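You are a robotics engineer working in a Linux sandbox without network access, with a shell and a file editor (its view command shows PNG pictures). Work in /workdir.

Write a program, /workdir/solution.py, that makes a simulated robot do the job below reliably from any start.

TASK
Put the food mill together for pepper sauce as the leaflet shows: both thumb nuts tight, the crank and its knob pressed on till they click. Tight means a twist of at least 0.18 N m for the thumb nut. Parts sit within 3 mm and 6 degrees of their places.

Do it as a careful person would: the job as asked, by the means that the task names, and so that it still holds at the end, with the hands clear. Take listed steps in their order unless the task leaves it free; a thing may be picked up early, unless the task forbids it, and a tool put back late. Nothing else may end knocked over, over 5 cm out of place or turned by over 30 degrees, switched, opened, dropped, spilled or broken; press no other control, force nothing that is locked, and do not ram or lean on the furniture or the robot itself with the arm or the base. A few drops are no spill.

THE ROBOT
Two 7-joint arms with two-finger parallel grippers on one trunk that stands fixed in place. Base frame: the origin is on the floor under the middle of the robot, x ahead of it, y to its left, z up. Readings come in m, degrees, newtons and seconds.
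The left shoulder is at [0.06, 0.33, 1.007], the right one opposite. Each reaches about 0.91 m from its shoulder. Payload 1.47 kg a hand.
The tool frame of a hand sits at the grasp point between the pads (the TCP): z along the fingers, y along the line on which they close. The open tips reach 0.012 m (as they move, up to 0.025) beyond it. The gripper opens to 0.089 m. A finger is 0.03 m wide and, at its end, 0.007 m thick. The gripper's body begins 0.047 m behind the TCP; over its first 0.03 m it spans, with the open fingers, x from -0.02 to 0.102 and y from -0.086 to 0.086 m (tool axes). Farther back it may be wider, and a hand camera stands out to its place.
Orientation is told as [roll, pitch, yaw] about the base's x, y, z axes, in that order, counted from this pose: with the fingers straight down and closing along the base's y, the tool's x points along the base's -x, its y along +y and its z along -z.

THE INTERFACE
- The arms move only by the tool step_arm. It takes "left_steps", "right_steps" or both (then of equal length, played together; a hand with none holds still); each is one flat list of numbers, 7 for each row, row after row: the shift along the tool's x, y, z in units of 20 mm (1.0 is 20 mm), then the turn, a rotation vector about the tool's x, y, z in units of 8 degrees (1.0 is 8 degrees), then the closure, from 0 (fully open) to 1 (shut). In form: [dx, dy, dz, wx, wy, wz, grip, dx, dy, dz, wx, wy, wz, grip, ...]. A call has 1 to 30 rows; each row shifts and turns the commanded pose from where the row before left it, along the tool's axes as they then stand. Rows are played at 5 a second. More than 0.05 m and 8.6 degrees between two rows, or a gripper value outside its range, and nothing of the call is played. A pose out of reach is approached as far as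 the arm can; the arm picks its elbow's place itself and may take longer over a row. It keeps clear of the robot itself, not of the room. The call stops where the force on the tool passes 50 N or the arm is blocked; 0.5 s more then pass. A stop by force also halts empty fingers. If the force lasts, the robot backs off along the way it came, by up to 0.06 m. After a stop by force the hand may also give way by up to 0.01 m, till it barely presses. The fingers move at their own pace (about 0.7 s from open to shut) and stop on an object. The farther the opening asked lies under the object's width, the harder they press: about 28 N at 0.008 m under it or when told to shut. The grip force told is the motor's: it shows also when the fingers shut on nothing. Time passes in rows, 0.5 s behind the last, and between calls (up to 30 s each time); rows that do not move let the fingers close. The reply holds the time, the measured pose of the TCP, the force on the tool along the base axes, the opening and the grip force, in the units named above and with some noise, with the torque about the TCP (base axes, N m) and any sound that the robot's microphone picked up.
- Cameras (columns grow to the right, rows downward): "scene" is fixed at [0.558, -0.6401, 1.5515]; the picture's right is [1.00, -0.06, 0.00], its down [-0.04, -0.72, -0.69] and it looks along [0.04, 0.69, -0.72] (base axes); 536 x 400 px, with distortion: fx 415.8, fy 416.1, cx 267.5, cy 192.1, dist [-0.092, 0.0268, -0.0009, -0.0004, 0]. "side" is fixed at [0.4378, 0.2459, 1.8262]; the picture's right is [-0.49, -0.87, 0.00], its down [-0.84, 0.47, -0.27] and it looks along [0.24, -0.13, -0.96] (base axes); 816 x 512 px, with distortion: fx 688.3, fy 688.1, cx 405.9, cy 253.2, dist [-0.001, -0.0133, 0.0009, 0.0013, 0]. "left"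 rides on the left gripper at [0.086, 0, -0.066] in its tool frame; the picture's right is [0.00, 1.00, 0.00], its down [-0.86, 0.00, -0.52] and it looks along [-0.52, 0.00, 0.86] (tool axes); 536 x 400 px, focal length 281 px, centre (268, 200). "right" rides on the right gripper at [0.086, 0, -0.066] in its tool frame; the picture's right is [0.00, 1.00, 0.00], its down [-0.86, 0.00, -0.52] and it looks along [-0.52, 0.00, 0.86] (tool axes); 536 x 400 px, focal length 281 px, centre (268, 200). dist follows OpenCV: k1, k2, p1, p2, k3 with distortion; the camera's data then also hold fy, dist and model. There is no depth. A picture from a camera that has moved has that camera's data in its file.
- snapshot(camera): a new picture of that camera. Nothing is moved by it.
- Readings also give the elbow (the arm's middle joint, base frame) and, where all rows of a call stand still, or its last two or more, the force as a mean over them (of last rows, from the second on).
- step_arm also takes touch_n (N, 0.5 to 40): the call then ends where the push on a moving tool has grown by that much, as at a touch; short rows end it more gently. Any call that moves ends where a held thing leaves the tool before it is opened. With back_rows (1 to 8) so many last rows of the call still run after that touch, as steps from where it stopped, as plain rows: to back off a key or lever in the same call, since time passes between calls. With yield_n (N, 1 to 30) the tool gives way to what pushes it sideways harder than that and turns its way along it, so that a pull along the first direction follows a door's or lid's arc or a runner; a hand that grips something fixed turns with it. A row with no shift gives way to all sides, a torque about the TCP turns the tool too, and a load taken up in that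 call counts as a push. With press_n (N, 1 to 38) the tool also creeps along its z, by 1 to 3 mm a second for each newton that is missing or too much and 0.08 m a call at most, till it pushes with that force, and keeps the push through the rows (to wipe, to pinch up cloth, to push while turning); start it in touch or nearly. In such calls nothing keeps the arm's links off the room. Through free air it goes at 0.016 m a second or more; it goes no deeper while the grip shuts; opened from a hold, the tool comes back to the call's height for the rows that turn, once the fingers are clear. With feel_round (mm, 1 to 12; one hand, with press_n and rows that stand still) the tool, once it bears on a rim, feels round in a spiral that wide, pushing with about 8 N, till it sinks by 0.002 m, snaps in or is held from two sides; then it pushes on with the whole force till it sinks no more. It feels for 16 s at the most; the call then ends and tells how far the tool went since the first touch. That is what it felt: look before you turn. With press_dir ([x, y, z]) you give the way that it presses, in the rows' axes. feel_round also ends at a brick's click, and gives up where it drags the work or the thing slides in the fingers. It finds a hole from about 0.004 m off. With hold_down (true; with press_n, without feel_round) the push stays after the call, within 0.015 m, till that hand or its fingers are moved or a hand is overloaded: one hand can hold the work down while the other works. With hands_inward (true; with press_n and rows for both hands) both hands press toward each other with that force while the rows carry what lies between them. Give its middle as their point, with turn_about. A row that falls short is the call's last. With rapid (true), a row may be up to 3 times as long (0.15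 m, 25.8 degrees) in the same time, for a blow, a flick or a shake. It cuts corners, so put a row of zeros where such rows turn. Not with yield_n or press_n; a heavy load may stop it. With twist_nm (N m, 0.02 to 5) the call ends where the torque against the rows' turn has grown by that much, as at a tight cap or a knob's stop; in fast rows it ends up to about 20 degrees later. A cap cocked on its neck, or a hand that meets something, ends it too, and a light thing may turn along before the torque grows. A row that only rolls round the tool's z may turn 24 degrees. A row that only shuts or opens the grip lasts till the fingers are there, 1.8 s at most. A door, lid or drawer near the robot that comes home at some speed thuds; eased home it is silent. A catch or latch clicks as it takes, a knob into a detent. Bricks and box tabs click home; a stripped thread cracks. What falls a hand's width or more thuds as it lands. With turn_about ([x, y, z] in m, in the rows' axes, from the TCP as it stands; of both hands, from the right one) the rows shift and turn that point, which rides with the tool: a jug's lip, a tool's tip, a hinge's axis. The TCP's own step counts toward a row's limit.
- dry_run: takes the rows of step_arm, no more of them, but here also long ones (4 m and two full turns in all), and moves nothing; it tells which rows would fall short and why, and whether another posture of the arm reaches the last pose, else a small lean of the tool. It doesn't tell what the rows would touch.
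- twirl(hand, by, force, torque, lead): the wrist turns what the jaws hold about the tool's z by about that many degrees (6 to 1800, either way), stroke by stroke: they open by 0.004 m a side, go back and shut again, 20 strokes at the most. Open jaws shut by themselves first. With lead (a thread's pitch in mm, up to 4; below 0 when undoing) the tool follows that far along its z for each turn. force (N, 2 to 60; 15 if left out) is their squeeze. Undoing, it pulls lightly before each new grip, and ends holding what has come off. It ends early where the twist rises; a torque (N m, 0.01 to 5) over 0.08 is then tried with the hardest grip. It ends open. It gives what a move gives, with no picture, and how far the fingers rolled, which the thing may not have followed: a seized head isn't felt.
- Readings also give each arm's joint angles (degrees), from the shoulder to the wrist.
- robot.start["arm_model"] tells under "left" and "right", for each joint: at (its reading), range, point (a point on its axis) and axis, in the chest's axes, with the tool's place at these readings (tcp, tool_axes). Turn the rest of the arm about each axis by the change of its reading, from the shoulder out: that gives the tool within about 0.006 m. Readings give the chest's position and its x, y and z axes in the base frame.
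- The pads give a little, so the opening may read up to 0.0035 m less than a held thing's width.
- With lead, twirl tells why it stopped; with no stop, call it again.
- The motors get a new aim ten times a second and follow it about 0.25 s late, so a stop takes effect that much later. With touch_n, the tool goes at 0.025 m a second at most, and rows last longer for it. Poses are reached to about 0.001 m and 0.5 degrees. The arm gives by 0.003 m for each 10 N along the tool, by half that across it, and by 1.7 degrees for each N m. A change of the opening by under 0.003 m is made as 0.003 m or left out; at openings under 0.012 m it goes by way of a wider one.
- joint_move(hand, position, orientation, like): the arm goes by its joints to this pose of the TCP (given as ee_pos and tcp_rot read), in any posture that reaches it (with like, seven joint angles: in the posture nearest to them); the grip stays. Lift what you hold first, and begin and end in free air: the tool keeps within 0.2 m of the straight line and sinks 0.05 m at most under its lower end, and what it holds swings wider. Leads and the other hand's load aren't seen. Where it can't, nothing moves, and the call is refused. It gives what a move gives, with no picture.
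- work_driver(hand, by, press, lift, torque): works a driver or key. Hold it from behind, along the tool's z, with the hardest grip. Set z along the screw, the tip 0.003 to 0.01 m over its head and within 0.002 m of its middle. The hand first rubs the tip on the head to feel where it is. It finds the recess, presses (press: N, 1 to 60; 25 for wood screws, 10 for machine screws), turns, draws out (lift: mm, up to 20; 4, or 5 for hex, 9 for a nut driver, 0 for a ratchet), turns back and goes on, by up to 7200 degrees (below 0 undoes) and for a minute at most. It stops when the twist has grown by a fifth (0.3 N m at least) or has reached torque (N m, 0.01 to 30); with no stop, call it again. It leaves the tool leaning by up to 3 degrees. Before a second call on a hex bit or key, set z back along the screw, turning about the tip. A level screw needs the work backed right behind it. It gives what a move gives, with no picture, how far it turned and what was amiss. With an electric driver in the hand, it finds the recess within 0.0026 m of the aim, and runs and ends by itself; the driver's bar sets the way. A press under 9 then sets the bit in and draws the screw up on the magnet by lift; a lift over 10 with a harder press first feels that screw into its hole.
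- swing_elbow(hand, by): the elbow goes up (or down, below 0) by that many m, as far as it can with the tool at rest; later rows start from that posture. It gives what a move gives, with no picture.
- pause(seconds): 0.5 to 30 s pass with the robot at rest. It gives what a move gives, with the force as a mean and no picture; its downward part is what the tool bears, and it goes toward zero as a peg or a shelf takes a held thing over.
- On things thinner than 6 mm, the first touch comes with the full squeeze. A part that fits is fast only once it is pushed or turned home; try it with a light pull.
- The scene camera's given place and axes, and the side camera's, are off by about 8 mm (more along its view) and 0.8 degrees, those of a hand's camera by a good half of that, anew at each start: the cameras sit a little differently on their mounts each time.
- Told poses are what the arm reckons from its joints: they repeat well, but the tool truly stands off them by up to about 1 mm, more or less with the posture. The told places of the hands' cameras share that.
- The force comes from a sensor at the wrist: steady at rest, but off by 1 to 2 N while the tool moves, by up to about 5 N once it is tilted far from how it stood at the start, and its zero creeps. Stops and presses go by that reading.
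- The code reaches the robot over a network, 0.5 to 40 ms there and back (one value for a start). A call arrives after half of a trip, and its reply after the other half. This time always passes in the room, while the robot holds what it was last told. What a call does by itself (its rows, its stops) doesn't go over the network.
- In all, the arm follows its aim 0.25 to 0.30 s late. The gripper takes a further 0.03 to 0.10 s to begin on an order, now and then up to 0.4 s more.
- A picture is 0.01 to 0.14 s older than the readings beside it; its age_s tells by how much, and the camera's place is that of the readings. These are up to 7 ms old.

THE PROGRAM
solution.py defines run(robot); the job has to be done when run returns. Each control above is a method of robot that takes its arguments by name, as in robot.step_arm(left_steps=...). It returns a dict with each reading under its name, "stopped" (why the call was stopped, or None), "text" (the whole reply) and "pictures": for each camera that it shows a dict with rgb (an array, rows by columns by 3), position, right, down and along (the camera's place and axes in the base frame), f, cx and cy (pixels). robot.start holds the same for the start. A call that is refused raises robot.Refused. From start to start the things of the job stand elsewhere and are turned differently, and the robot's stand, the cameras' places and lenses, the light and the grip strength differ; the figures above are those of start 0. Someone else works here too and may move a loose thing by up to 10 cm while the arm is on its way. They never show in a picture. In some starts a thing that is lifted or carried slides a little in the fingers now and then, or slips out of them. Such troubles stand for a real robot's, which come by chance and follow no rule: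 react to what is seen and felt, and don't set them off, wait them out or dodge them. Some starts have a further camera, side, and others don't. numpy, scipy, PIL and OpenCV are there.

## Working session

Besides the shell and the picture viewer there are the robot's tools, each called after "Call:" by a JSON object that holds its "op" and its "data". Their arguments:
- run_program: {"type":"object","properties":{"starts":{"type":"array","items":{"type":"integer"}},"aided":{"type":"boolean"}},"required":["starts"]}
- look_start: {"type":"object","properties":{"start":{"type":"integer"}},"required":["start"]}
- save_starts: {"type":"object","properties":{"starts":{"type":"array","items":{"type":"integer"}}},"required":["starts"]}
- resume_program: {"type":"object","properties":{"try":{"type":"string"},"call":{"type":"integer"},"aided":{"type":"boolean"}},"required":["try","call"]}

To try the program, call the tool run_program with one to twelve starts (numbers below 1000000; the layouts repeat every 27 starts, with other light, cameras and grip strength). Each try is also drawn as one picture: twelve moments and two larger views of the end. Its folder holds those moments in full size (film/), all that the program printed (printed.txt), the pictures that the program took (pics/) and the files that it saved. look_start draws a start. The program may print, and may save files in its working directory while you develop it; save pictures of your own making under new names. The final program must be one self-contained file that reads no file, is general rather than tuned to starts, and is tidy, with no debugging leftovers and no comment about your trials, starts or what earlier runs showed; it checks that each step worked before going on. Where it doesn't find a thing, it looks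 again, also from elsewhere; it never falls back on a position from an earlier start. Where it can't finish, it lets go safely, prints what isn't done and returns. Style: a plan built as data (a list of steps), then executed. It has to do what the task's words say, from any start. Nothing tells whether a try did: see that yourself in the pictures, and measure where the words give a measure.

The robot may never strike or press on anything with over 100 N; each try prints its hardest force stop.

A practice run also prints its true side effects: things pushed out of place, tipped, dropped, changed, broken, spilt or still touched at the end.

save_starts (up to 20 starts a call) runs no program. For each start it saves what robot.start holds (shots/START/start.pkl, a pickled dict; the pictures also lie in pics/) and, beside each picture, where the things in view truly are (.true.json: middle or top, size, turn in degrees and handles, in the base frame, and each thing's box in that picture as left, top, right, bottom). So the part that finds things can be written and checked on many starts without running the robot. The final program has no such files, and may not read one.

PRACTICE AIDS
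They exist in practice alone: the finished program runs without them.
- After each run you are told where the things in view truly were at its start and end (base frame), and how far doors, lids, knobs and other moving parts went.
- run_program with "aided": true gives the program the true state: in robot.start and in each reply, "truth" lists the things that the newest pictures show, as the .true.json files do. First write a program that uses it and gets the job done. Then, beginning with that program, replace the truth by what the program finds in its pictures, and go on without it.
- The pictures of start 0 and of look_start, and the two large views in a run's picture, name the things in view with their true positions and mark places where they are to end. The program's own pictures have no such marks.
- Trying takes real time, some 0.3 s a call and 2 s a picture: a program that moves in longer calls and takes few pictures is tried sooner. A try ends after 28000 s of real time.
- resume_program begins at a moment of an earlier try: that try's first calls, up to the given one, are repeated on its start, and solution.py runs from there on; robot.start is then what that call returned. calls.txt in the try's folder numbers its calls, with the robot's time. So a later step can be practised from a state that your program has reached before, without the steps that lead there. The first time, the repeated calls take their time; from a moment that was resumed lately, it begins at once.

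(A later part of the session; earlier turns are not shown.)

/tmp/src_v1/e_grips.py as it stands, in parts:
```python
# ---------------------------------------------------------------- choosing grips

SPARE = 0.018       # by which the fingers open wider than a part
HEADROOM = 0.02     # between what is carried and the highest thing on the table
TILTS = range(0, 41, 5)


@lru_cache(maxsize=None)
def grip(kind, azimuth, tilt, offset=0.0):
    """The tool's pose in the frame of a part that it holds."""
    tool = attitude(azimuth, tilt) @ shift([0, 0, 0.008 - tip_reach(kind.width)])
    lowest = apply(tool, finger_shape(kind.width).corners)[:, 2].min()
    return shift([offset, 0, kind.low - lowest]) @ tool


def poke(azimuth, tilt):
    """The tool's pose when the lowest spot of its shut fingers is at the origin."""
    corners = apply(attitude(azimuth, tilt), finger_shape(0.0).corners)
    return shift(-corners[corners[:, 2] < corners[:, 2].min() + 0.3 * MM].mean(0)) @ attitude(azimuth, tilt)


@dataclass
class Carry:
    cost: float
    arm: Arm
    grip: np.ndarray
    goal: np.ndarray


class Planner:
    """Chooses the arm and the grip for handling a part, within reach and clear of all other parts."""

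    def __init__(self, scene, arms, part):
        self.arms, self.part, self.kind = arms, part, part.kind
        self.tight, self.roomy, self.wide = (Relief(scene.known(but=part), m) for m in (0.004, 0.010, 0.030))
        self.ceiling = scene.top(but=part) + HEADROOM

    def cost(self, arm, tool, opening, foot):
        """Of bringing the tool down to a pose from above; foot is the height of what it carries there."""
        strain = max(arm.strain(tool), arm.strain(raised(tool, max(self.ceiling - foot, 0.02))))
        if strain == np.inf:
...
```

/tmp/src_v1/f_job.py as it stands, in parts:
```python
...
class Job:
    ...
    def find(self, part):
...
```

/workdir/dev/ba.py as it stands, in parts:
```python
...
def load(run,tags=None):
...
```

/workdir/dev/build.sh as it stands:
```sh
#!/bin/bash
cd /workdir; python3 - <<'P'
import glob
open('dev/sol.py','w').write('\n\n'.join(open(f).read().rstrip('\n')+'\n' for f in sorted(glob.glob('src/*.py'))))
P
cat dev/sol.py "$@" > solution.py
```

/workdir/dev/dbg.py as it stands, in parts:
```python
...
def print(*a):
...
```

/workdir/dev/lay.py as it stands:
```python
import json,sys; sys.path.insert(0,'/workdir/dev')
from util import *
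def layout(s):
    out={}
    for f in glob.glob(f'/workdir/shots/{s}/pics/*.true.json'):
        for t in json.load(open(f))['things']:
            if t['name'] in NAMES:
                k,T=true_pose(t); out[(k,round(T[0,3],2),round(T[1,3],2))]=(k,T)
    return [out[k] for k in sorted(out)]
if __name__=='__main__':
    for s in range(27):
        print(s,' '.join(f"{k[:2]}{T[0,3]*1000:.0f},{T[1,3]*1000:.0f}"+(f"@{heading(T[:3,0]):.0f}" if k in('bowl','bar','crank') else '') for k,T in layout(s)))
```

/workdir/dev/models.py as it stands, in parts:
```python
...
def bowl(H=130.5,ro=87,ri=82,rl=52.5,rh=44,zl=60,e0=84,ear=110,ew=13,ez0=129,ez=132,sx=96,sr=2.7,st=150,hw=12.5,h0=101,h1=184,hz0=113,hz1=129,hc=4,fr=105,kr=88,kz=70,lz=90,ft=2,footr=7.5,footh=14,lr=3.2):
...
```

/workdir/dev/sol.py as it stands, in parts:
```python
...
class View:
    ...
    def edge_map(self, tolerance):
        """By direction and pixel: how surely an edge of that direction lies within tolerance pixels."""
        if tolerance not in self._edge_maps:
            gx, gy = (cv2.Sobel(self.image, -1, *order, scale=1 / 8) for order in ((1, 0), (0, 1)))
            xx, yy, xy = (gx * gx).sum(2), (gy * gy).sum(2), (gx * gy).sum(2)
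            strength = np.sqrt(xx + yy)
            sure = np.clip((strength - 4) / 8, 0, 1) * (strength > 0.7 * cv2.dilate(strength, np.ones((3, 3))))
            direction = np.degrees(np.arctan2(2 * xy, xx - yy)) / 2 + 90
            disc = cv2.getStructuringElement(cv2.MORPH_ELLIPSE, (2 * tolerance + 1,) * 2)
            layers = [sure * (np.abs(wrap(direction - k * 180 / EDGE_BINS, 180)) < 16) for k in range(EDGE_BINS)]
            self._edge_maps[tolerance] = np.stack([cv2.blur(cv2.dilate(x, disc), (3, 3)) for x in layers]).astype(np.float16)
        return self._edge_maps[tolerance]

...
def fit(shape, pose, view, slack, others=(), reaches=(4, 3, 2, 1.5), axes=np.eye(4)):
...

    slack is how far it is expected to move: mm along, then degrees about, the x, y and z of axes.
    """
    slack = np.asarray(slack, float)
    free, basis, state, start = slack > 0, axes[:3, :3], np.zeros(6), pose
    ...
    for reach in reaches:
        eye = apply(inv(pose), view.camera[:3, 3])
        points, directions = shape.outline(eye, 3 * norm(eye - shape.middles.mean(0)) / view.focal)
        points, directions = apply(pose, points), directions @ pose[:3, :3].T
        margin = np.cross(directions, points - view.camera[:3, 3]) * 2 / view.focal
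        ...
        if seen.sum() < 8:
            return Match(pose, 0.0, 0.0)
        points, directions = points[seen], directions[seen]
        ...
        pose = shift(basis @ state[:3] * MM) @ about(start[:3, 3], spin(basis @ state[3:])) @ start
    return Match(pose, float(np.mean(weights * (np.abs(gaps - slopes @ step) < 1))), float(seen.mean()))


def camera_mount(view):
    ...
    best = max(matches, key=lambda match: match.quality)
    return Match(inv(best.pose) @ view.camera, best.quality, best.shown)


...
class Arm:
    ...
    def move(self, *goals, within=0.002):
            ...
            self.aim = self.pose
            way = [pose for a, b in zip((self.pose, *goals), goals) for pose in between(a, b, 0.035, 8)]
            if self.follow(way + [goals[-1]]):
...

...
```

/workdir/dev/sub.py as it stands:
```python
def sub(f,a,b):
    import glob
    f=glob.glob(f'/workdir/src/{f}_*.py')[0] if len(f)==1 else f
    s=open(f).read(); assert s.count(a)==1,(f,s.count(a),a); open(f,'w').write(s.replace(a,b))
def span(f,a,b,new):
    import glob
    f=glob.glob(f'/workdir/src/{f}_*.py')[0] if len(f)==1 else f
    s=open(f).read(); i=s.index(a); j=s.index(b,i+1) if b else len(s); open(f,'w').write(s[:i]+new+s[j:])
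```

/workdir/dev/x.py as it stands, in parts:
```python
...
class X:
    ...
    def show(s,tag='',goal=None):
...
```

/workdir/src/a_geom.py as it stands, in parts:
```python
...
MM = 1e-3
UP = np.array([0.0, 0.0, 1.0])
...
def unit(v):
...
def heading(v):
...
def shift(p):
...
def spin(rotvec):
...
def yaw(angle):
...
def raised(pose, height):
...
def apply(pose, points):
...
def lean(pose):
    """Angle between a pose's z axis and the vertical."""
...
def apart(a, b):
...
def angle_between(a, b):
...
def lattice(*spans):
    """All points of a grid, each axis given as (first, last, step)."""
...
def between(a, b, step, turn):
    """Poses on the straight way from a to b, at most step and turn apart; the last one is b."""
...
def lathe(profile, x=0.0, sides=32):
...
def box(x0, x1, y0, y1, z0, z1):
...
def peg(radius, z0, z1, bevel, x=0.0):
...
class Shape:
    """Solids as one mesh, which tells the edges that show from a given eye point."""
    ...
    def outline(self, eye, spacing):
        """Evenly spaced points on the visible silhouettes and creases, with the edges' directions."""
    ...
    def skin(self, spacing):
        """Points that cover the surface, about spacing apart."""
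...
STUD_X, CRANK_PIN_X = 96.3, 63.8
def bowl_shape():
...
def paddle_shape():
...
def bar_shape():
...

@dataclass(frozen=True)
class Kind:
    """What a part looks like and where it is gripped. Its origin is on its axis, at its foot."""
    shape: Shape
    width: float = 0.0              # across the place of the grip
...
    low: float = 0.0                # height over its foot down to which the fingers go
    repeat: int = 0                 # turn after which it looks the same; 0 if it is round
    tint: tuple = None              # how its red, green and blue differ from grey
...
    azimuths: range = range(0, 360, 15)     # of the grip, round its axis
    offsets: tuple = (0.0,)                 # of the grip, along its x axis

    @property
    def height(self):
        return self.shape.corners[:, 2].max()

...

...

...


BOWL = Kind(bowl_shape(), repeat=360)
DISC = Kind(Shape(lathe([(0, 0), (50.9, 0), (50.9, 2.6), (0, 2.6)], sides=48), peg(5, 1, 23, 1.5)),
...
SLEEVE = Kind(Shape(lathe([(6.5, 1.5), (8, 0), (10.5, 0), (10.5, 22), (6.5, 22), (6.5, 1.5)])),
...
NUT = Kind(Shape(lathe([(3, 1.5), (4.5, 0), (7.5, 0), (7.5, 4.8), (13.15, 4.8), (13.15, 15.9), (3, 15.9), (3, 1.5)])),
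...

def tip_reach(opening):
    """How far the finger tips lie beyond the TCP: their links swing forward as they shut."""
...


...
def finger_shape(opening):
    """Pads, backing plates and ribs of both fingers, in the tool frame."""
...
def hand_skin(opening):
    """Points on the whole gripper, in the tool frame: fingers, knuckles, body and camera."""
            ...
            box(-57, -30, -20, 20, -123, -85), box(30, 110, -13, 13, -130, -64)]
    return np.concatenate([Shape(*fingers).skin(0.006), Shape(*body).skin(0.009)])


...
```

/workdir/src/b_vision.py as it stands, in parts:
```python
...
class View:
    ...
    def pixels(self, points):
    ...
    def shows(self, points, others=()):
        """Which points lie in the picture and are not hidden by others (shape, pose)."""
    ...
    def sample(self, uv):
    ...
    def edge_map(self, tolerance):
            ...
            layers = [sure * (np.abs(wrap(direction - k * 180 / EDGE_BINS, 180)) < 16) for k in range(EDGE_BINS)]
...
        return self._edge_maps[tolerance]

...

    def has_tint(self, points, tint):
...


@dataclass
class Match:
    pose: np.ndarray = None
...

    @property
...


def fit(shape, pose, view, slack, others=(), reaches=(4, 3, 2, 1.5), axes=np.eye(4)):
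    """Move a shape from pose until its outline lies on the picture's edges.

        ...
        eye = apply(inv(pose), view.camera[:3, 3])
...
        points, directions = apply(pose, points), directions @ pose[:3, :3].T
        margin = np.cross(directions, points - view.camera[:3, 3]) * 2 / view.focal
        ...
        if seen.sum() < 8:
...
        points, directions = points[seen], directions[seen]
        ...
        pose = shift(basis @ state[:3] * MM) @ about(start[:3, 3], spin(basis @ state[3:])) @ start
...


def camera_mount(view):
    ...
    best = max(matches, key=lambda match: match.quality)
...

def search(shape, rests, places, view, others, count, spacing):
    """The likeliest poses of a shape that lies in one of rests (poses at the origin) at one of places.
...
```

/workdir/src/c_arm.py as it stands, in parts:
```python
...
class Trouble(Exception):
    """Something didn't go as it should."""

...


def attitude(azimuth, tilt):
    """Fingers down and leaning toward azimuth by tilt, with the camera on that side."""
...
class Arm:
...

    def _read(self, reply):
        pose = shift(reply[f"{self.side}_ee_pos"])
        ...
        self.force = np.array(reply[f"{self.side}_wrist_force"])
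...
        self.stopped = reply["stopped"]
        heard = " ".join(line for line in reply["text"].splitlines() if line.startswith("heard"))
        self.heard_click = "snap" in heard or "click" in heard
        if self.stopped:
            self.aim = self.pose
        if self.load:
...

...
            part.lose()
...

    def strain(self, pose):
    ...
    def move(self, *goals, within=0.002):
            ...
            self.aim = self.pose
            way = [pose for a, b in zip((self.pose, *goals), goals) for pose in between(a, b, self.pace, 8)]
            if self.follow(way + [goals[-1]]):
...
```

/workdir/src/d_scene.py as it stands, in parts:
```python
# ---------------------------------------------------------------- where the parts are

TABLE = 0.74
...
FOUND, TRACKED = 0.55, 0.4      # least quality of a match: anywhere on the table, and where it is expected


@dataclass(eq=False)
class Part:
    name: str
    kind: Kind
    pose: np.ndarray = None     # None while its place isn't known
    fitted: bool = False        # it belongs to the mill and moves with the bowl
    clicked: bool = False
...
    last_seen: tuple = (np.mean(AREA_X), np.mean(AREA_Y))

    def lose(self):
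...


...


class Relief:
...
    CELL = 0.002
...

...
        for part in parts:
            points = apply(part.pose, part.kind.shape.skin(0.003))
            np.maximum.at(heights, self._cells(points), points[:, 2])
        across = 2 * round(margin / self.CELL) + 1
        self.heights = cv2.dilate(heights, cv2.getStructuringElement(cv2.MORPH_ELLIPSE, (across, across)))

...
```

```bash
cd /workdir && cat > /tmp/e.py <<'P'
import sys; sys.path.insert(0,'dev')
from sub import *
span('a','@dataclass(frozen=True)\nclass Kind:','def tip_reach(','''@dataclass(frozen=True)
class Kind:
    """What a part looks like and where it is gripped. Its origin is on its axis, at its foot."""
    shape: Shape
    width: float = 0.0              # across the place of the grip
    band: tuple = None              # heights over its foot between which it has that width
    low: float = 0.0                # height over its foot down to which the fingers go
    repeat: int = 0                 # turn after which it looks the same; 0 if it is round
    tint: tuple = None              # how its red, green and blue differ from grey
    tumbles: tuple = ()             # other ways to lie: how far it is tipped over, and toward which of its sides
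    azimuths: range = range(0, 360, 15)     # of the grip, round its axis
    offsets: tuple = (0.0,)                 # of the grip, along its x axis

    @property
    def height(self):
        return self.shape.corners[:, 2].max()

    def extent(self, pose):
        """Heights of its lowest and its highest point."""
        heights = apply(pose, self.shape.corners)[:, 2]
        return heights.min(), heights.max()

    def period(self, pose):
        """Turn about the vertical after which it looks the same; 0 if it always does."""
        return self.repeat if abs(pose[2, 2]) > 0.95 else 360

    def alike(self, pose):
        """Poses in which it looks the same as in this one."""
        return [pose @ yaw(turn) for turn in range(0, 360, self.repeat or 15)]


BOWL = Kind(bowl_shape(), repeat=360)
DISC = Kind(Shape(lathe([(0, 0), (50.9, 0), (50.9, 2.6), (0, 2.6)], sides=48), peg(5, 1, 23, 1.5)),
            width=0.010, band=(0.005, 0.0215), low=0.0055)
PADDLE = Kind(paddle_shape(), width=0.010, band=(0.050, 0.116), low=0.085, repeat=120, tumbles=((110, -5),))
SLEEVE = Kind(Shape(lathe([(6.5, 1.5), (8, 0), (10.5, 0), (10.5, 22), (6.5, 22), (6.5, 1.5)])),
              width=0.021, band=(0, 0.022), low=0.004, tint=(-0.6, -0.2, 0.8), tumbles=((90, 0), (180, 0)))
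BAR = Kind(bar_shape(), width=0.026, band=(0, 0.0098), low=0.002, repeat=180,
           azimuths=range(0, 360, 180), offsets=tuple(x * MM for x in range(-72, 73, 12)))
NUT = Kind(Shape(lathe([(3, 1.5), (4.5, 0), (7.5, 0), (7.5, 4.8), (13.15, 4.8), (13.15, 15.9), (3, 15.9), (3, 1.5)])),
           width=0.0265, band=(0.0048, 0.0159), low=0.003, tint=(0.55, 0.25, -0.8),
           tumbles=((38, 0), (90, 0), (180, 0)))
CRANK = Kind(Shape(peg(11.5, 0, 22.8, 1.5), box(8, 72.2, -6.3, 6.3, 0, 4.7), peg(4, 1, 22.6, 1, CRANK_PIN_X)),
             width=0.023, band=(0.0065, 0.0213), low=0.007, repeat=360, tumbles=((90, 86), (90, -86), (180, 0)))
KNOB = Kind(Shape(lathe([(0, 0), (12.4, 0), (12.4, 21.6), (14.4, 27), (12, 35.8), (3, 38.7), (0, 38.7)])),
            width=0.029, band=(0.025, 0.029), low=0.010, tint=(0.8, -0.35, -0.45), tumbles=((86, 0),))


''')
sub('a','''    return np.concatenate([Shape(*fingers).skin(0.006), Shape(*body).skin(0.009)])''','''    return np.concatenate([Shape(*fingers).skin(0.006), Shape(*body).skin(0.009)])


WRIST = Shape(box(-50, 50, -125, 125, -300, -185))''')
# vision
span('b','    def has_tint(','def fit(','''    def has_tint(self, points, tint):
        """Whether a fair share of these points differ from the picture's colour in the way given."""
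        colours = self.sample(self.pixels(points)[None])[0] / np.median(self.image[::8, ::8], (0, 1))
        chroma = colours / np.maximum(colours.mean(1, keepdims=True), 1e-6) - 1
        return np.mean((norm(chroma, axis=1) > 0.12) & (unit(chroma) @ unit(np.array(tint)) > 0.85)) > 0.3


@dataclass
class Match:
    pose: np.ndarray = None
    quality: float = 0.0    # share of the visible outline that lies on edges
    shown: float = 0.0      # share of the outline that is visible
    length: float = 0.0     # of the visible outline

    @property
    def support(self):
        """By how much more of the outline lies on edges than off them."""
        return (2 * self.quality - 1) * self.length


''')
sub('b','''        points, directions = shape.outline(eye, 3 * norm(eye - shape.middles.mean(0)) / view.focal)
''','''        spacing = 3 * norm(eye - shape.middles.mean(0)) / view.focal
        points, directions = shape.outline(eye, spacing)
''')
sub('b','return Match(pose, 0.0, 0.0)','return Match(pose)')
sub('b','''    return Match(pose, float(np.mean(weights * (np.abs(gaps - slopes @ step) < 1))), float(seen.mean()))''','''    return Match(pose, np.mean(weights * (np.abs(gaps - slopes @ step) < 1)), seen.mean(), seen.sum() * spacing)''')
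sub('b','return Match(inv(best.pose) @ view.camera, best.quality, best.shown)','return Match(inv(best.pose) @ view.camera, best.quality)')
sub('b','''            self._edge_maps[tolerance] = np.stack([cv2.blur(cv2.dilate(x, disc), (3, 3)) for x in layers]).astype(np.float16)''','''            widened = [cv2.blur(cv2.dilate(layer, disc), (3, 3)) for layer in layers]
            self._edge_maps[tolerance] = np.array(widened, np.float16)''')
# arm
sub('c','''def attitude(''','''class DeadEnd(Trouble):
    """Trouble that another attempt won't mend."""


def attitude(''')
sub('c','''        self.stopped = reply["stopped"]
''','''        self.twist = reply[f"{self.side}_moment"][2]
        self.stopped = reply["stopped"]
''')
sub('c','''        if self.load:
            self.load.pose = self.pose @ self.load_in_tool
''','''        if self.stopped:
            self.aim = self.pose
        if self.load:
            self._check_load()

    def _check_load(self):
        part = self.load
        part.pose = self.pose @ self.load_in_tool
        if self.opening < 0.7 * part.kind.width:
            self.load = None
            part.lose()
            raise Trouble(f"the {part.name} slipped out of the fingers")
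''')
sub('c','''            if self.stopped:
                self.aim = self.pose
                return True''','''            if self.stopped:
                return True''')
sub('c','''    def _read(self, reply):''','''    @property
    def pace(self):
        """Length of a row in free air."""
        return 0.02 if self.load else 0.035

    def _read(self, reply):''')
sub('c','between(a, b, 0.035, 8)','between(a, b, self.pace, 8)')
open('src/d_scene.py','w').write('''# ---------------------------------------------------------------- where the parts are

TABLE = 0.74
AREA_X, AREA_Y = (0.50, 0.92), (-0.45, 0.53)    # the mill's share of the table
TABLE_Y = (-0.80, 0.80)
CLUTTER = 0.09                  # height allowed for other people's things beside that share
FOUND, TRACKED = 0.55, 0.4      # least quality of a match: anywhere on the table, and where it is expected


@dataclass(eq=False)
class Part:
    name: str
    kind: Kind
    pose: np.ndarray = None     # None while its place isn't known
    fitted: bool = False        # it belongs to the mill and moves with the bowl
    clicked: bool = False
    strayed: bool = False       # it may lie anywhere, and any way up
    last_seen: tuple = (np.mean(AREA_X), np.mean(AREA_Y))

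    def lose(self):
        self.last_seen, self.pose, self.fitted, self.strayed = tuple(self.pose[:2, 3]), None, False, True


def on_table(kind, pose):
    return raised(pose, TABLE - kind.extent(pose)[0])


class Relief:
    """The heights of some parts over the table, widened sideways by a margin."""
    CELL = 0.002
    CORNER, SIZE = np.array([0.2, -0.9]), np.array([500, 900])

    def __init__(self, parts, margin, clutter=CLUTTER):
        heights = np.full(self.SIZE, TABLE + clutter, np.float32)
        heights[:, slice(*self._cells(np.c_[AREA_X, AREA_Y])[1])] = TABLE
        for part in parts:
            points = apply(part.pose, part.kind.shape.skin(0.003))
            np.maximum.at(heights, self._cells(points), points[:, 2])
        across = 2 * round(margin / self.CELL) + 1
        self.heights = cv2.dilate(heights, cv2.getStructuringElement(cv2.MORPH_ELLIPSE, (across, across)))

    def _cells(self, points):
        return tuple(np.clip((points[:, :2] - self.CORNER) / self.CELL, 0, self.SIZE - 1).astype(int).T)

    def clearance(self, points):
        """How far the points could sink before one of them meets something; below 0 if one has."""
        return np.min(points[:, 2] - self.heights[self._cells(points)])


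class Scene:
    """The parts, and what the pictures tell of their poses."""

    def __init__(self, kinds):
        self.parts = {name: Part(name, kind) for name, kind in kinds.items()}
        self.bowl = self.parts["bowl"]
        self.bowl.fitted = True

    def known(self, but=None):
        return [part for part in self.parts.values() if part.pose is not None and part is not but]

    def top(self, but=None):
        """Height of the highest thing on the table."""
        return max([TABLE + BOWL.height, *(part.kind.extent(part.pose)[1] for part in self.known(but))])

    def others(self, part, view):
        return [view.fingers] + [(other.kind.shape, other.pose) for other in self.known(but=part)]

    def share_shown(self, part, view):
        """How much of a part's outline a picture shows if the part is where it is thought to be."""
        points, _ = part.kind.shape.outline(apply(inv(part.pose), view.camera[:3, 3]), 3 * MM)
        return view.shows(apply(part.pose, points), self.others(part, view)).mean()

    def _could_be(self, part, view, pose):
        """Whether what lies at a pose has the part's colour, and isn't its twin."""
        if any(other.kind is part.kind and apart(other.pose, pose) < 0.02 for other in self.known(but=part)):
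            return False
        if part.kind.tint is None:
            return True
        points = apply(pose, part.kind.shape.skin(0.003))
        points = points[view.shows(points, self.others(part, view))]
        return len(points) > 0 and view.has_tint(points, part.kind.tint)

    def _near(self, part, view, guess, turns, slack, axes=np.eye(4)):
        """The best match near a guess, shifted along the x and y of axes and turned about their z."""
        shape, others = part.kind.shape, self.others(part, view)
        step = 2 * apart(guess, view.camera) / view.focal
        places = guess[:3, 3] + lattice((-0.012, 0.012, step), (-0.012, 0.012, step), (0, 0, 1)) @ axes[:3, :3].T
        rests = [spin(axes[:3, 2] * turn) @ shift(-guess[:3, 3]) @ guess for turn in turns]
        spacing = np.ptp(shape.corners, axis=0).max() / 60 + MM
        guesses = [guess, *search(shape, rests, places, view, [view.fingers], 2, spacing)]
        matches = [fit(shape, pose, view, slack, others, axes=axes) for pose in guesses]
        return max((match for match in matches if match.shown > 0.1), default=Match(),
                   key=lambda match: match.quality + 0.07 * (match is matches[0]))

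    def _level(self, part, view, guess, span):
        """The best match near a guess and at its height, turned by up to span either way."""
        turning = part.kind.period(guess) > 0
        turns = np.arange(-span, span + 1, 3) if turning else [0]
        return self._near(part, view, guess, turns, (5, 5, 0.2, 0, 0, 5 * turning))

    def _anywhere(self, part, views):
        """The best match on all the table that these pictures show."""
        kind, finds = part.kind, []
        size = np.ptp(kind.shape.corners, axis=0).max()
        for view, (tipped, side) in itertools.product(views, [(0, 0), *(kind.tumbles if part.strayed else ())]):
            lying = raised(on_table(kind, spin([0, tipped, 0]) @ yaw(-side)), -TABLE)
            period, others = kind.period(lying), self.others(part, view)
            step = 3.3 * (view.camera[2, 3] - TABLE) / view.focal
            places = lattice((*AREA_X, step), (*(TABLE_Y if part.strayed else AREA_Y), step), (TABLE, TABLE, 1))
            rests = [yaw(turn) @ lying for turn in np.arange(0, max(period, 1), min(0.9 / size, 15))]
            for guess in search(kind.shape, rests, places[view.shows(places)], view, others, 6, size / 12):
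                match = fit(kind.shape, guess, view, (8, 8, 0.2, 0, 0, 8 * (period > 0)), others)
                if match.shown > 0.5 and self._could_be(part, view, match.pose):
                    finds.append((match, view))
        if not finds:
            return Match()
        match, view = max(finds, key=lambda find: find[0].support)
        return self._level(part, view, match.pose, kind.repeat / 2 or 9)

    @staticmethod
    def _accept(part, match, least):
        if match.quality >= least:
            part.pose = match.pose
        return match.quality >= least

    def spot(self, part, views):
        """Search the whole table for a part. Tells whether it was found."""
        return self._accept(part, self._anywhere(part, views), FOUND)

    def track_loose(self, part, view):
        """Correct the pose of a part on the table. Tells whether it is still about there."""
        match = self._level(part, view, part.pose, part.kind.repeat / 2 or 24)
        if part.strayed:
            other = self._anywhere(part, [view])
            if other.quality >= FOUND and other.support > 1.1 * match.support:
                match = other
                match.pose = min(part.kind.alike(other.pose), key=lambda pose: angle_between(pose, part.pose))
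        return self._accept(part, match, TRACKED)

    def track_fitted(self, part, view):
        """Correct the pose of a part on the mill. Tells whether it shows there."""
        match = self._level(part, view, part.pose, 9)
        return match.quality > 0 and apart(match.pose, part.pose) < 0.007 and self._accept(part, match, TRACKED)

    def track_held(self, arm, view):
        """Correct how a part lies in the fingers, where it can slide and swing between the pads."""
        part, axes = arm.load, np.eye(4)
        guess = view.tool @ arm.load_in_tool
        across = unit(np.cross(view.tool[:3, 1], guess[:3, 2]))
        axes[:3, :3] = np.c_[np.cross(across, view.tool[:3, 1]), across, view.tool[:3, 1]]
        match = self._near(part, view, guess, range(-9, 10, 3), (3, 3, 0.3, 2 * (part.kind.repeat > 0), 0, 2), axes)
        if not self._accept(part, match, TRACKED):
            raise Trouble(f"the {part.name} doesn't show between the fingers")
        arm.load_in_tool = inv(arm.pose) @ part.pose

    def _move_mill(self, match, least):
        before = self.bowl.pose
        if not self._accept(self.bowl, match, least):
            return False
        for part in self.known(but=self.bowl):
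            if part.fitted:
                part.pose = self.bowl.pose @ inv(before) @ part.pose
        return True

    def track_mill(self, view):
        """Correct the pose of the bowl and of all that is fitted to it. False if the picture shows that it is gone."""
        if self.share_shown(self.bowl, view) < 0.25:
            return True
        return self._move_mill(self._level(self.bowl, view, on_table(BOWL, self.bowl.pose), 6), TRACKED)

    def spot_mill(self, view):
        """Search the whole table for the bowl with all that is fitted to it. Tells whether it was found."""
        bare = Scene({"bowl": BOWL})
        return self._move_mill(bare._anywhere(bare.bowl, [view]), FOUND)
''')
P
python3 /tmp/e.py; python3 - <<'P'
import pickle,glob,numpy as np
for f,nm in(('016_start6','cross bar'),('017_start12','crank knob')):
    log=pickle.load(open(f'/workdir/runs/{f}/log.pkl','rb')); last=None
    for i,v in enumerate(log):
        T=[(t['centre'],t['yaw']) for t in v['truth'] if t['name']==nm and t['centre'][2]<.77]
        if T:
            if last and T!=last[1]: print(f,last,v['tag'],T)
            last=(v['tag'],T)
P
```

```text
016_start6 ('119s c62', [([0.673, -0.067, 0.748], 6.0)]) 129s c67 [([0.609, -0.054, 0.749], 5.0)]
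016_start6 ('129s c67', [([0.609, -0.054, 0.749], 5.0)]) 134s c71 [([0.602, -0.052, 0.748], 5.0)]
017_start12 ('306s c188', [([0.676, -0.143, 0.759], -175.0)]) 312s c192 [([0.617, -0.144, 0.76], -173.0)]
017_start12 ('312s c192', [([0.617, -0.144, 0.76], -173.0)]) 319s c197 [([0.583, -0.145, 0.759], -173.0)]
```

```bash
cd /workdir; cat > /tmp/e.py <<'P'
import sys; sys.path.insert(0,'dev')
from sub import *
sub('d','''    def track_fitted(''','''    def review(self, view):
        """Follow up the loose parts that a picture should show, and that have been moved."""
        for part in self.known():
            if not part.fitted and self.share_shown(part, view) > 0.8:
                if self._level(part, view, part.pose, 3).quality < TRACKED:
                    self.spot(part, [view])

    def track_fitted(''')
open('src/e_grips.py','w').write('''# ---------------------------------------------------------------- choosing grips

SPARE = 0.018       # by which the fingers open wider than a part
HEADROOM = 0.015    # under a hand and its load on their way
TILTS = range(0, 41, 5)
TILTS_FOR_TURNING = range(-35, 61, 5)


def placed(kind, tool, floors):
    """Shift the tool, in a part's frame, so that the pads bear on as much of the part as they can.

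    The fingers stay over all floors, each given by its upward direction and its height. None if they get no hold.
    """
    axes, tip = tool[:3, :3], tip_reach(kind.width)
    line = np.linspace(*kind.band, 12)[:, None] * UP
    spots = lattice((-0.03, 0.03, MM), (0, 0, 1), (tip - 0.03, tip + 0.02, MM / 2))
    places = line.mean(0) - spots @ axes.T
    on_pad = (line - places[:, None]) @ axes
    depth = np.clip(np.minimum(0.0146 - np.abs(on_pad[..., 0]), tip - on_pad[..., 2]), 0, 0.004)
    for up, height in floors:
        depth[places @ up + np.min(finger_shape(kind.width).corners @ axes.T @ up) < height] = -1
    best = np.argmax(depth.mean(1) - 0.03 * norm(spots - [0, 0, tip - 0.016], axis=1))
    return shift(places[best] - tool[:3, 3]) @ tool if depth[best].max() > 0.003 else None


@lru_cache(maxsize=None)
def grip(kind, azimuth, tilt, offset=0.0):
    """The tool's pose in the frame of an upright part that it holds."""
    if azimuth or offset:
        return shift([offset, 0, 0]) @ yaw(azimuth) @ grip(kind, 0, tilt)
    return placed(kind, attitude(0, tilt), [(UP, kind.low)])


def poke(azimuth, tilt):
    """The tool's pose when the lowest spot of its shut fingers is at the origin."""
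    corners = apply(attitude(azimuth, tilt), finger_shape(0.0).corners)
    return shift(-corners[corners[:, 2] < corners[:, 2].min() + 0.3 * MM].mean(0)) @ attitude(azimuth, tilt)


@dataclass
class Carry:
    cost: float
    arm: Arm
    grip: np.ndarray
    goal: np.ndarray


def cheapest(carries):
    return sorted((carry for carry in carries if carry.cost < np.inf), key=lambda carry: carry.cost)


class Planner:
    """Chooses the arm and the grip for handling a part, within reach and clear of all other parts."""

    def __init__(self, scene, arms, part):
        self.arms, self.part, self.kind = arms, part, part.kind
        others = scene.known(but=part)
        self.tight, self.roomy, self.wide = Relief(others, 0.004, 0), Relief(others, 0.01), Relief(others, 0.03)
        self.ceiling = scene.top(but=part) + HEADROOM

    def cost(self, arm, tool, opening, foot):
        """Of bringing the tool down to a pose from above; foot is the height of what it carries there."""
        strain = max(arm.strain(tool), arm.strain(raised(tool, max(self.ceiling - foot, 0.02))))
        if strain == np.inf:
            return strain
        hand = apply(tool, np.r_[hand_skin(opening), WRIST.skin(0.02)] if lean(tool) < 139 else hand_skin(opening))
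        if self.tight.clearance(hand) < 0:
            return np.inf
        return strain + 2 * (self.roomy.clearance(hand) < 0)

    def grip_cost(self, arm, pose, hold):
        return self.cost(arm, pose @ hold, self.kind.width + SPARE, pose[2, 3])

    def carry(self, start, goal, twist=0):
        """The best way to take the upright part from start to goal and to twist it there, if there is one."""
        kind, options = self.kind, []
        for arm, tilt, offset in itertools.product(self.arms, TILTS, kind.offsets):
            holds = [grip(kind, azimuth, tilt, offset) for azimuth in kind.azimuths]
            picks = cheapest(Carry(self.grip_cost(arm, start, hold), arm, hold, start) for hold in holds)
            for pick, end in itertools.product(picks if kind.repeat else picks[:1], kind.alike(goal)):
                put = max(self.grip_cost(arm, end @ yaw(-turn), pick.grip) for turn in {0, twist})
                ease = abs(tilt - 15) / 15 + abs(offset) / 0.015 + angle_between(start, end) / 120
                options.append(Carry(pick.cost + put + ease, arm, pick.grip, end))
        return next(iter(cheapest(options)), None)

    def free_poses(self, pose):
        """Poses, the same way up as this one, at which the part has room on the table; the nearest first."""
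        places = lattice((0.58, 0.79, 0.03), (-0.36, 0.42, 0.03), (0, 0, 1))
        pose = on_table(self.kind, pose)
        middle = apply(pose, self.kind.shape.skin(0.009)).mean(0) * [1, 1, 0]
        for place in sorted(places, key=lambda place: norm(place - [max(middle[0], 0.67), middle[1], 0])):
            for turn in sorted(range(-180, 180, 15), key=abs) if self.kind.period(pose) else (0,):
                there = shift(place) @ yaw(turn) @ shift(-middle) @ pose
                points = apply(there, self.kind.shape.skin(0.009))
                if points[:, 0].min() > AREA_X[0] + 0.03 and self.wide.clearance(points) > -MM:
                    yield there

    def set_downs(self, arm, hold, pose):
        """Ways to put the part down on the table, held as given and the same way up as in this pose."""
        for goal in self.free_poses(pose):
            fingers = apply(goal @ hold, finger_shape(self.kind.width).corners)
            goal = raised(goal, max(TABLE + 0.002 - fingers[:, 2].min(), 0))
            cost = self.grip_cost(arm, goal, hold)
            if cost < 4:
                yield Carry(cost, arm, hold, goal)

    def relay(self, goal, twist):
        """A way to take the part to a place on the table from which it can be taken to goal."""
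        for pose in self.free_poses(self.part.pose) if self.carry(self.part.pose, self.part.pose) else ():
            first = self.carry(self.part.pose, pose)
            second = first and self.carry(pose, goal, twist)
            if second and second.cost < 5:
                return first
        return None

    def tippings(self, start, angle):
        """Ways to pick the part up from start and to tip it toward upright by an angle, or so nearly that it falls."""
        kind, options = self.kind, []

        def floor(pose, clear):
            return pose[2, :3], np.min(kind.shape.corners @ pose[2, :3]) + clear

        along = heading(start[:3, 2] if lean(start) < 170 else start[:3, 0])
        for azimuth, turn in itertools.product(along + np.arange(0, 360, 15), {angle, -angle}):
            hinge = (inv(start) @ attitude(azimuth, 0))[:3, 1]
            tipped = attitude(0, turn) @ inv(attitude(azimuth, 0)) @ start
            across = abs(hinge[2]) < 0.05 and (kind is not CRANK or abs(hinge[0]) > 0.99)
            if not across or abs(lean(start) - angle - lean(tipped)) > 4:
                continue
            for tilt in TILTS_FOR_TURNING:
                last_tilt = np.clip(tilt + turn, TILTS_FOR_TURNING[0], TILTS_FOR_TURNING[-1])
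                short, tool = abs(tilt + turn - last_tilt), inv(start) @ attitude(azimuth, tilt)
                end = attitude(azimuth, last_tilt) @ inv(tool)
                end[:3, 3] = start[:3, 3]
                floors = [floor(start, 0.002), floor(end, -0.003), (UP, kind.band[0] if kind.repeat else -1)]
                hold = placed(kind, tool, floors) if short <= 25 else None
                for arm in self.arms if hold is not None else ():
                    options.append(Carry(self.grip_cost(arm, start, hold) + short / 10, arm, hold, end))
        return cheapest(options)

    def righting(self):
        """A way to turn a fallen part a quarter nearer to upright, or else to lay it so that this can be done."""
        start = self.part.pose
        angle = lean(start) if lean(start) < 135 else 90
        for now in (angle, 0):
            for pick in self.tippings(start, now)[:8]:
                for carry in self.set_downs(pick.arm, pick.grip, pick.goal):
                    if now or self.tippings(on_table(self.kind, carry.goal), angle):
                        return carry
        return None

    def strokes(self):
        """Arm, tilt, first azimuth and length of the longest strokes by which the part can be turned clockwise."""
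        place, options = shift(self.part.pose[:3, 3]), []
        for arm, tilt in itertools.product(self.arms, TILTS):
            ahead = 15 * round(heading(place[:3, 3] - arm.shoulder) / 15)
            for half in range(0, 121, 15):
                if max(self.grip_cost(arm, place, grip(self.kind, ahead + a, tilt)) for a in (half, -half)) == np.inf:
                    break
                if half >= 30:
                    options.append((2 * half - 2 * tilt, arm, tilt, ahead + half, 2 * half))
        if not options:
            raise DeadEnd(f"no arm can turn the {self.part.name}")
        return max(options, key=lambda option: option[0])[1:]

    def push(self):
        """The arm, and its tool's pose from the part's top, with which to push on the part."""
        top, options = shift(self.part.pose[:3, 3] + UP * self.kind.height), []
        for arm, tilt, azimuth in itertools.product(self.arms, TILTS, range(-30, 91, 15)):
            cost = self.cost(arm, top @ poke(azimuth, tilt), 0.0, top[2, 3])
            options.append((cost + abs(tilt - 10) / 15 - azimuth / 45, arm, poke(azimuth, tilt)))
        cost, arm, tool = min(options, key=lambda option: option[0])
        if cost == np.inf:
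            raise DeadEnd(f"no arm can push on the {self.part.name}")
        return arm, tool
''')
P
python3 /tmp/e.py; bash dev/build.sh; cat dev/t4.py
```

```text
# offline planner check on all layouts
from lay import *
import types
def job_for(s):
    robot=types.SimpleNamespace(start=pickle.load(open(f'/workdir/shots/{s}/start.pkl','rb'))); j=Job(robot); L=layout(s)
    nuts=sorted([T for k,T in L if k=='nut'],key=lambda p:norm(p[:3,3]-j.arms['left'].shoulder))
    for n,p in j.scene.parts.items(): p.pose=nuts[n=='right nut'] if 'nut' in n else next(T for k,T in L if k in n)
    return j
def d(arm,T): return f"{heading(T[:3,0]):.0f}"
if __name__=='__main__':
  for s in map(int,sys.argv[1:]) if sys.argv[1:] else range(27):
    j=job_for(s); out=[]; t=time.time()
    for st in PLAN[1:-1]:
        part=j.scene.parts[st.arguments[0]]; pl=j.planner(part)
        try:
            if st.action is Job.put:
                seat=st.arguments[1]; goal=j.seat_pose(part,seat,part.pose); c=pl.carry(part.pose,goal,seat.twist); r=''
                if not c: c=pl.relay(goal,seat.twist); part.pose=c.goal; r=f'RELAY{c.arm.side[0]}'; c=pl.carry(part.pose,goal,seat.twist)
                out.append(f"{r}{c.arm.side[0]}{tilt_of(c.grip):.0f}:{d(c.arm,part.pose@c.grip)}>{d(c.arm,c.goal@c.grip)}"+(f"o{apply(c.grip,[0,0,.017])[0]*1000:.0f}c{c.cost:.0f}" if part.kind is BAR else '')); part.pose=c.goal; part.fitted=True
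            elif st.action is Job.tighten: a,t_,az,n=pl.strokes(); out.append(f"[{a.side[0]}{t_},{n}]")
            elif st.action is Job.press: a,T=pl.push(); out.append(f"({a.side[0]}{tilt_of(T):.0f},{d(a,T)})")
        except Trouble as e: out.append('FAIL')
    print(s,*out,f'{time.time()-t:.0f}s')
```

```bash
cd /workdir; ls; ls src dev; wc -l src/*; cat dev/build.sh
```

```text
dev
pics
runs
shots
solution.py
src
start0
summ.py
dev:
__pycache__
ba.py
base.py
build.sh
dbg.py
e1.py
e2.py
e3.py
ev.py
gripstat.py
kin.py
lay.py
m0.py
m1.py
models.py
mont.py
mounts007.pkl
show.py
sol.py
sub.py
t1.py
t2.py
t3.py
t4.py
util.py
vis.py
x.py

src:
a_geom.py
b_vision.py
c_arm.py
d_scene.py
e_grips.py
f_job.py
  296 src/a_geom.py
  174 src/b_vision.py
  134 src/c_arm.py
  181 src/d_scene.py
  175 src/e_grips.py
  338 src/f_job.py
 1298 total
#!/bin/bash
cd /workdir; python3 - <<'P'
import glob
open('dev/sol.py','w').write('\n\n'.join(open(f).read().rstrip('\n')+'\n' for f in sorted(glob.glob('src/*.py'))))
P
cat dev/sol.py "$@" > solution.py
```

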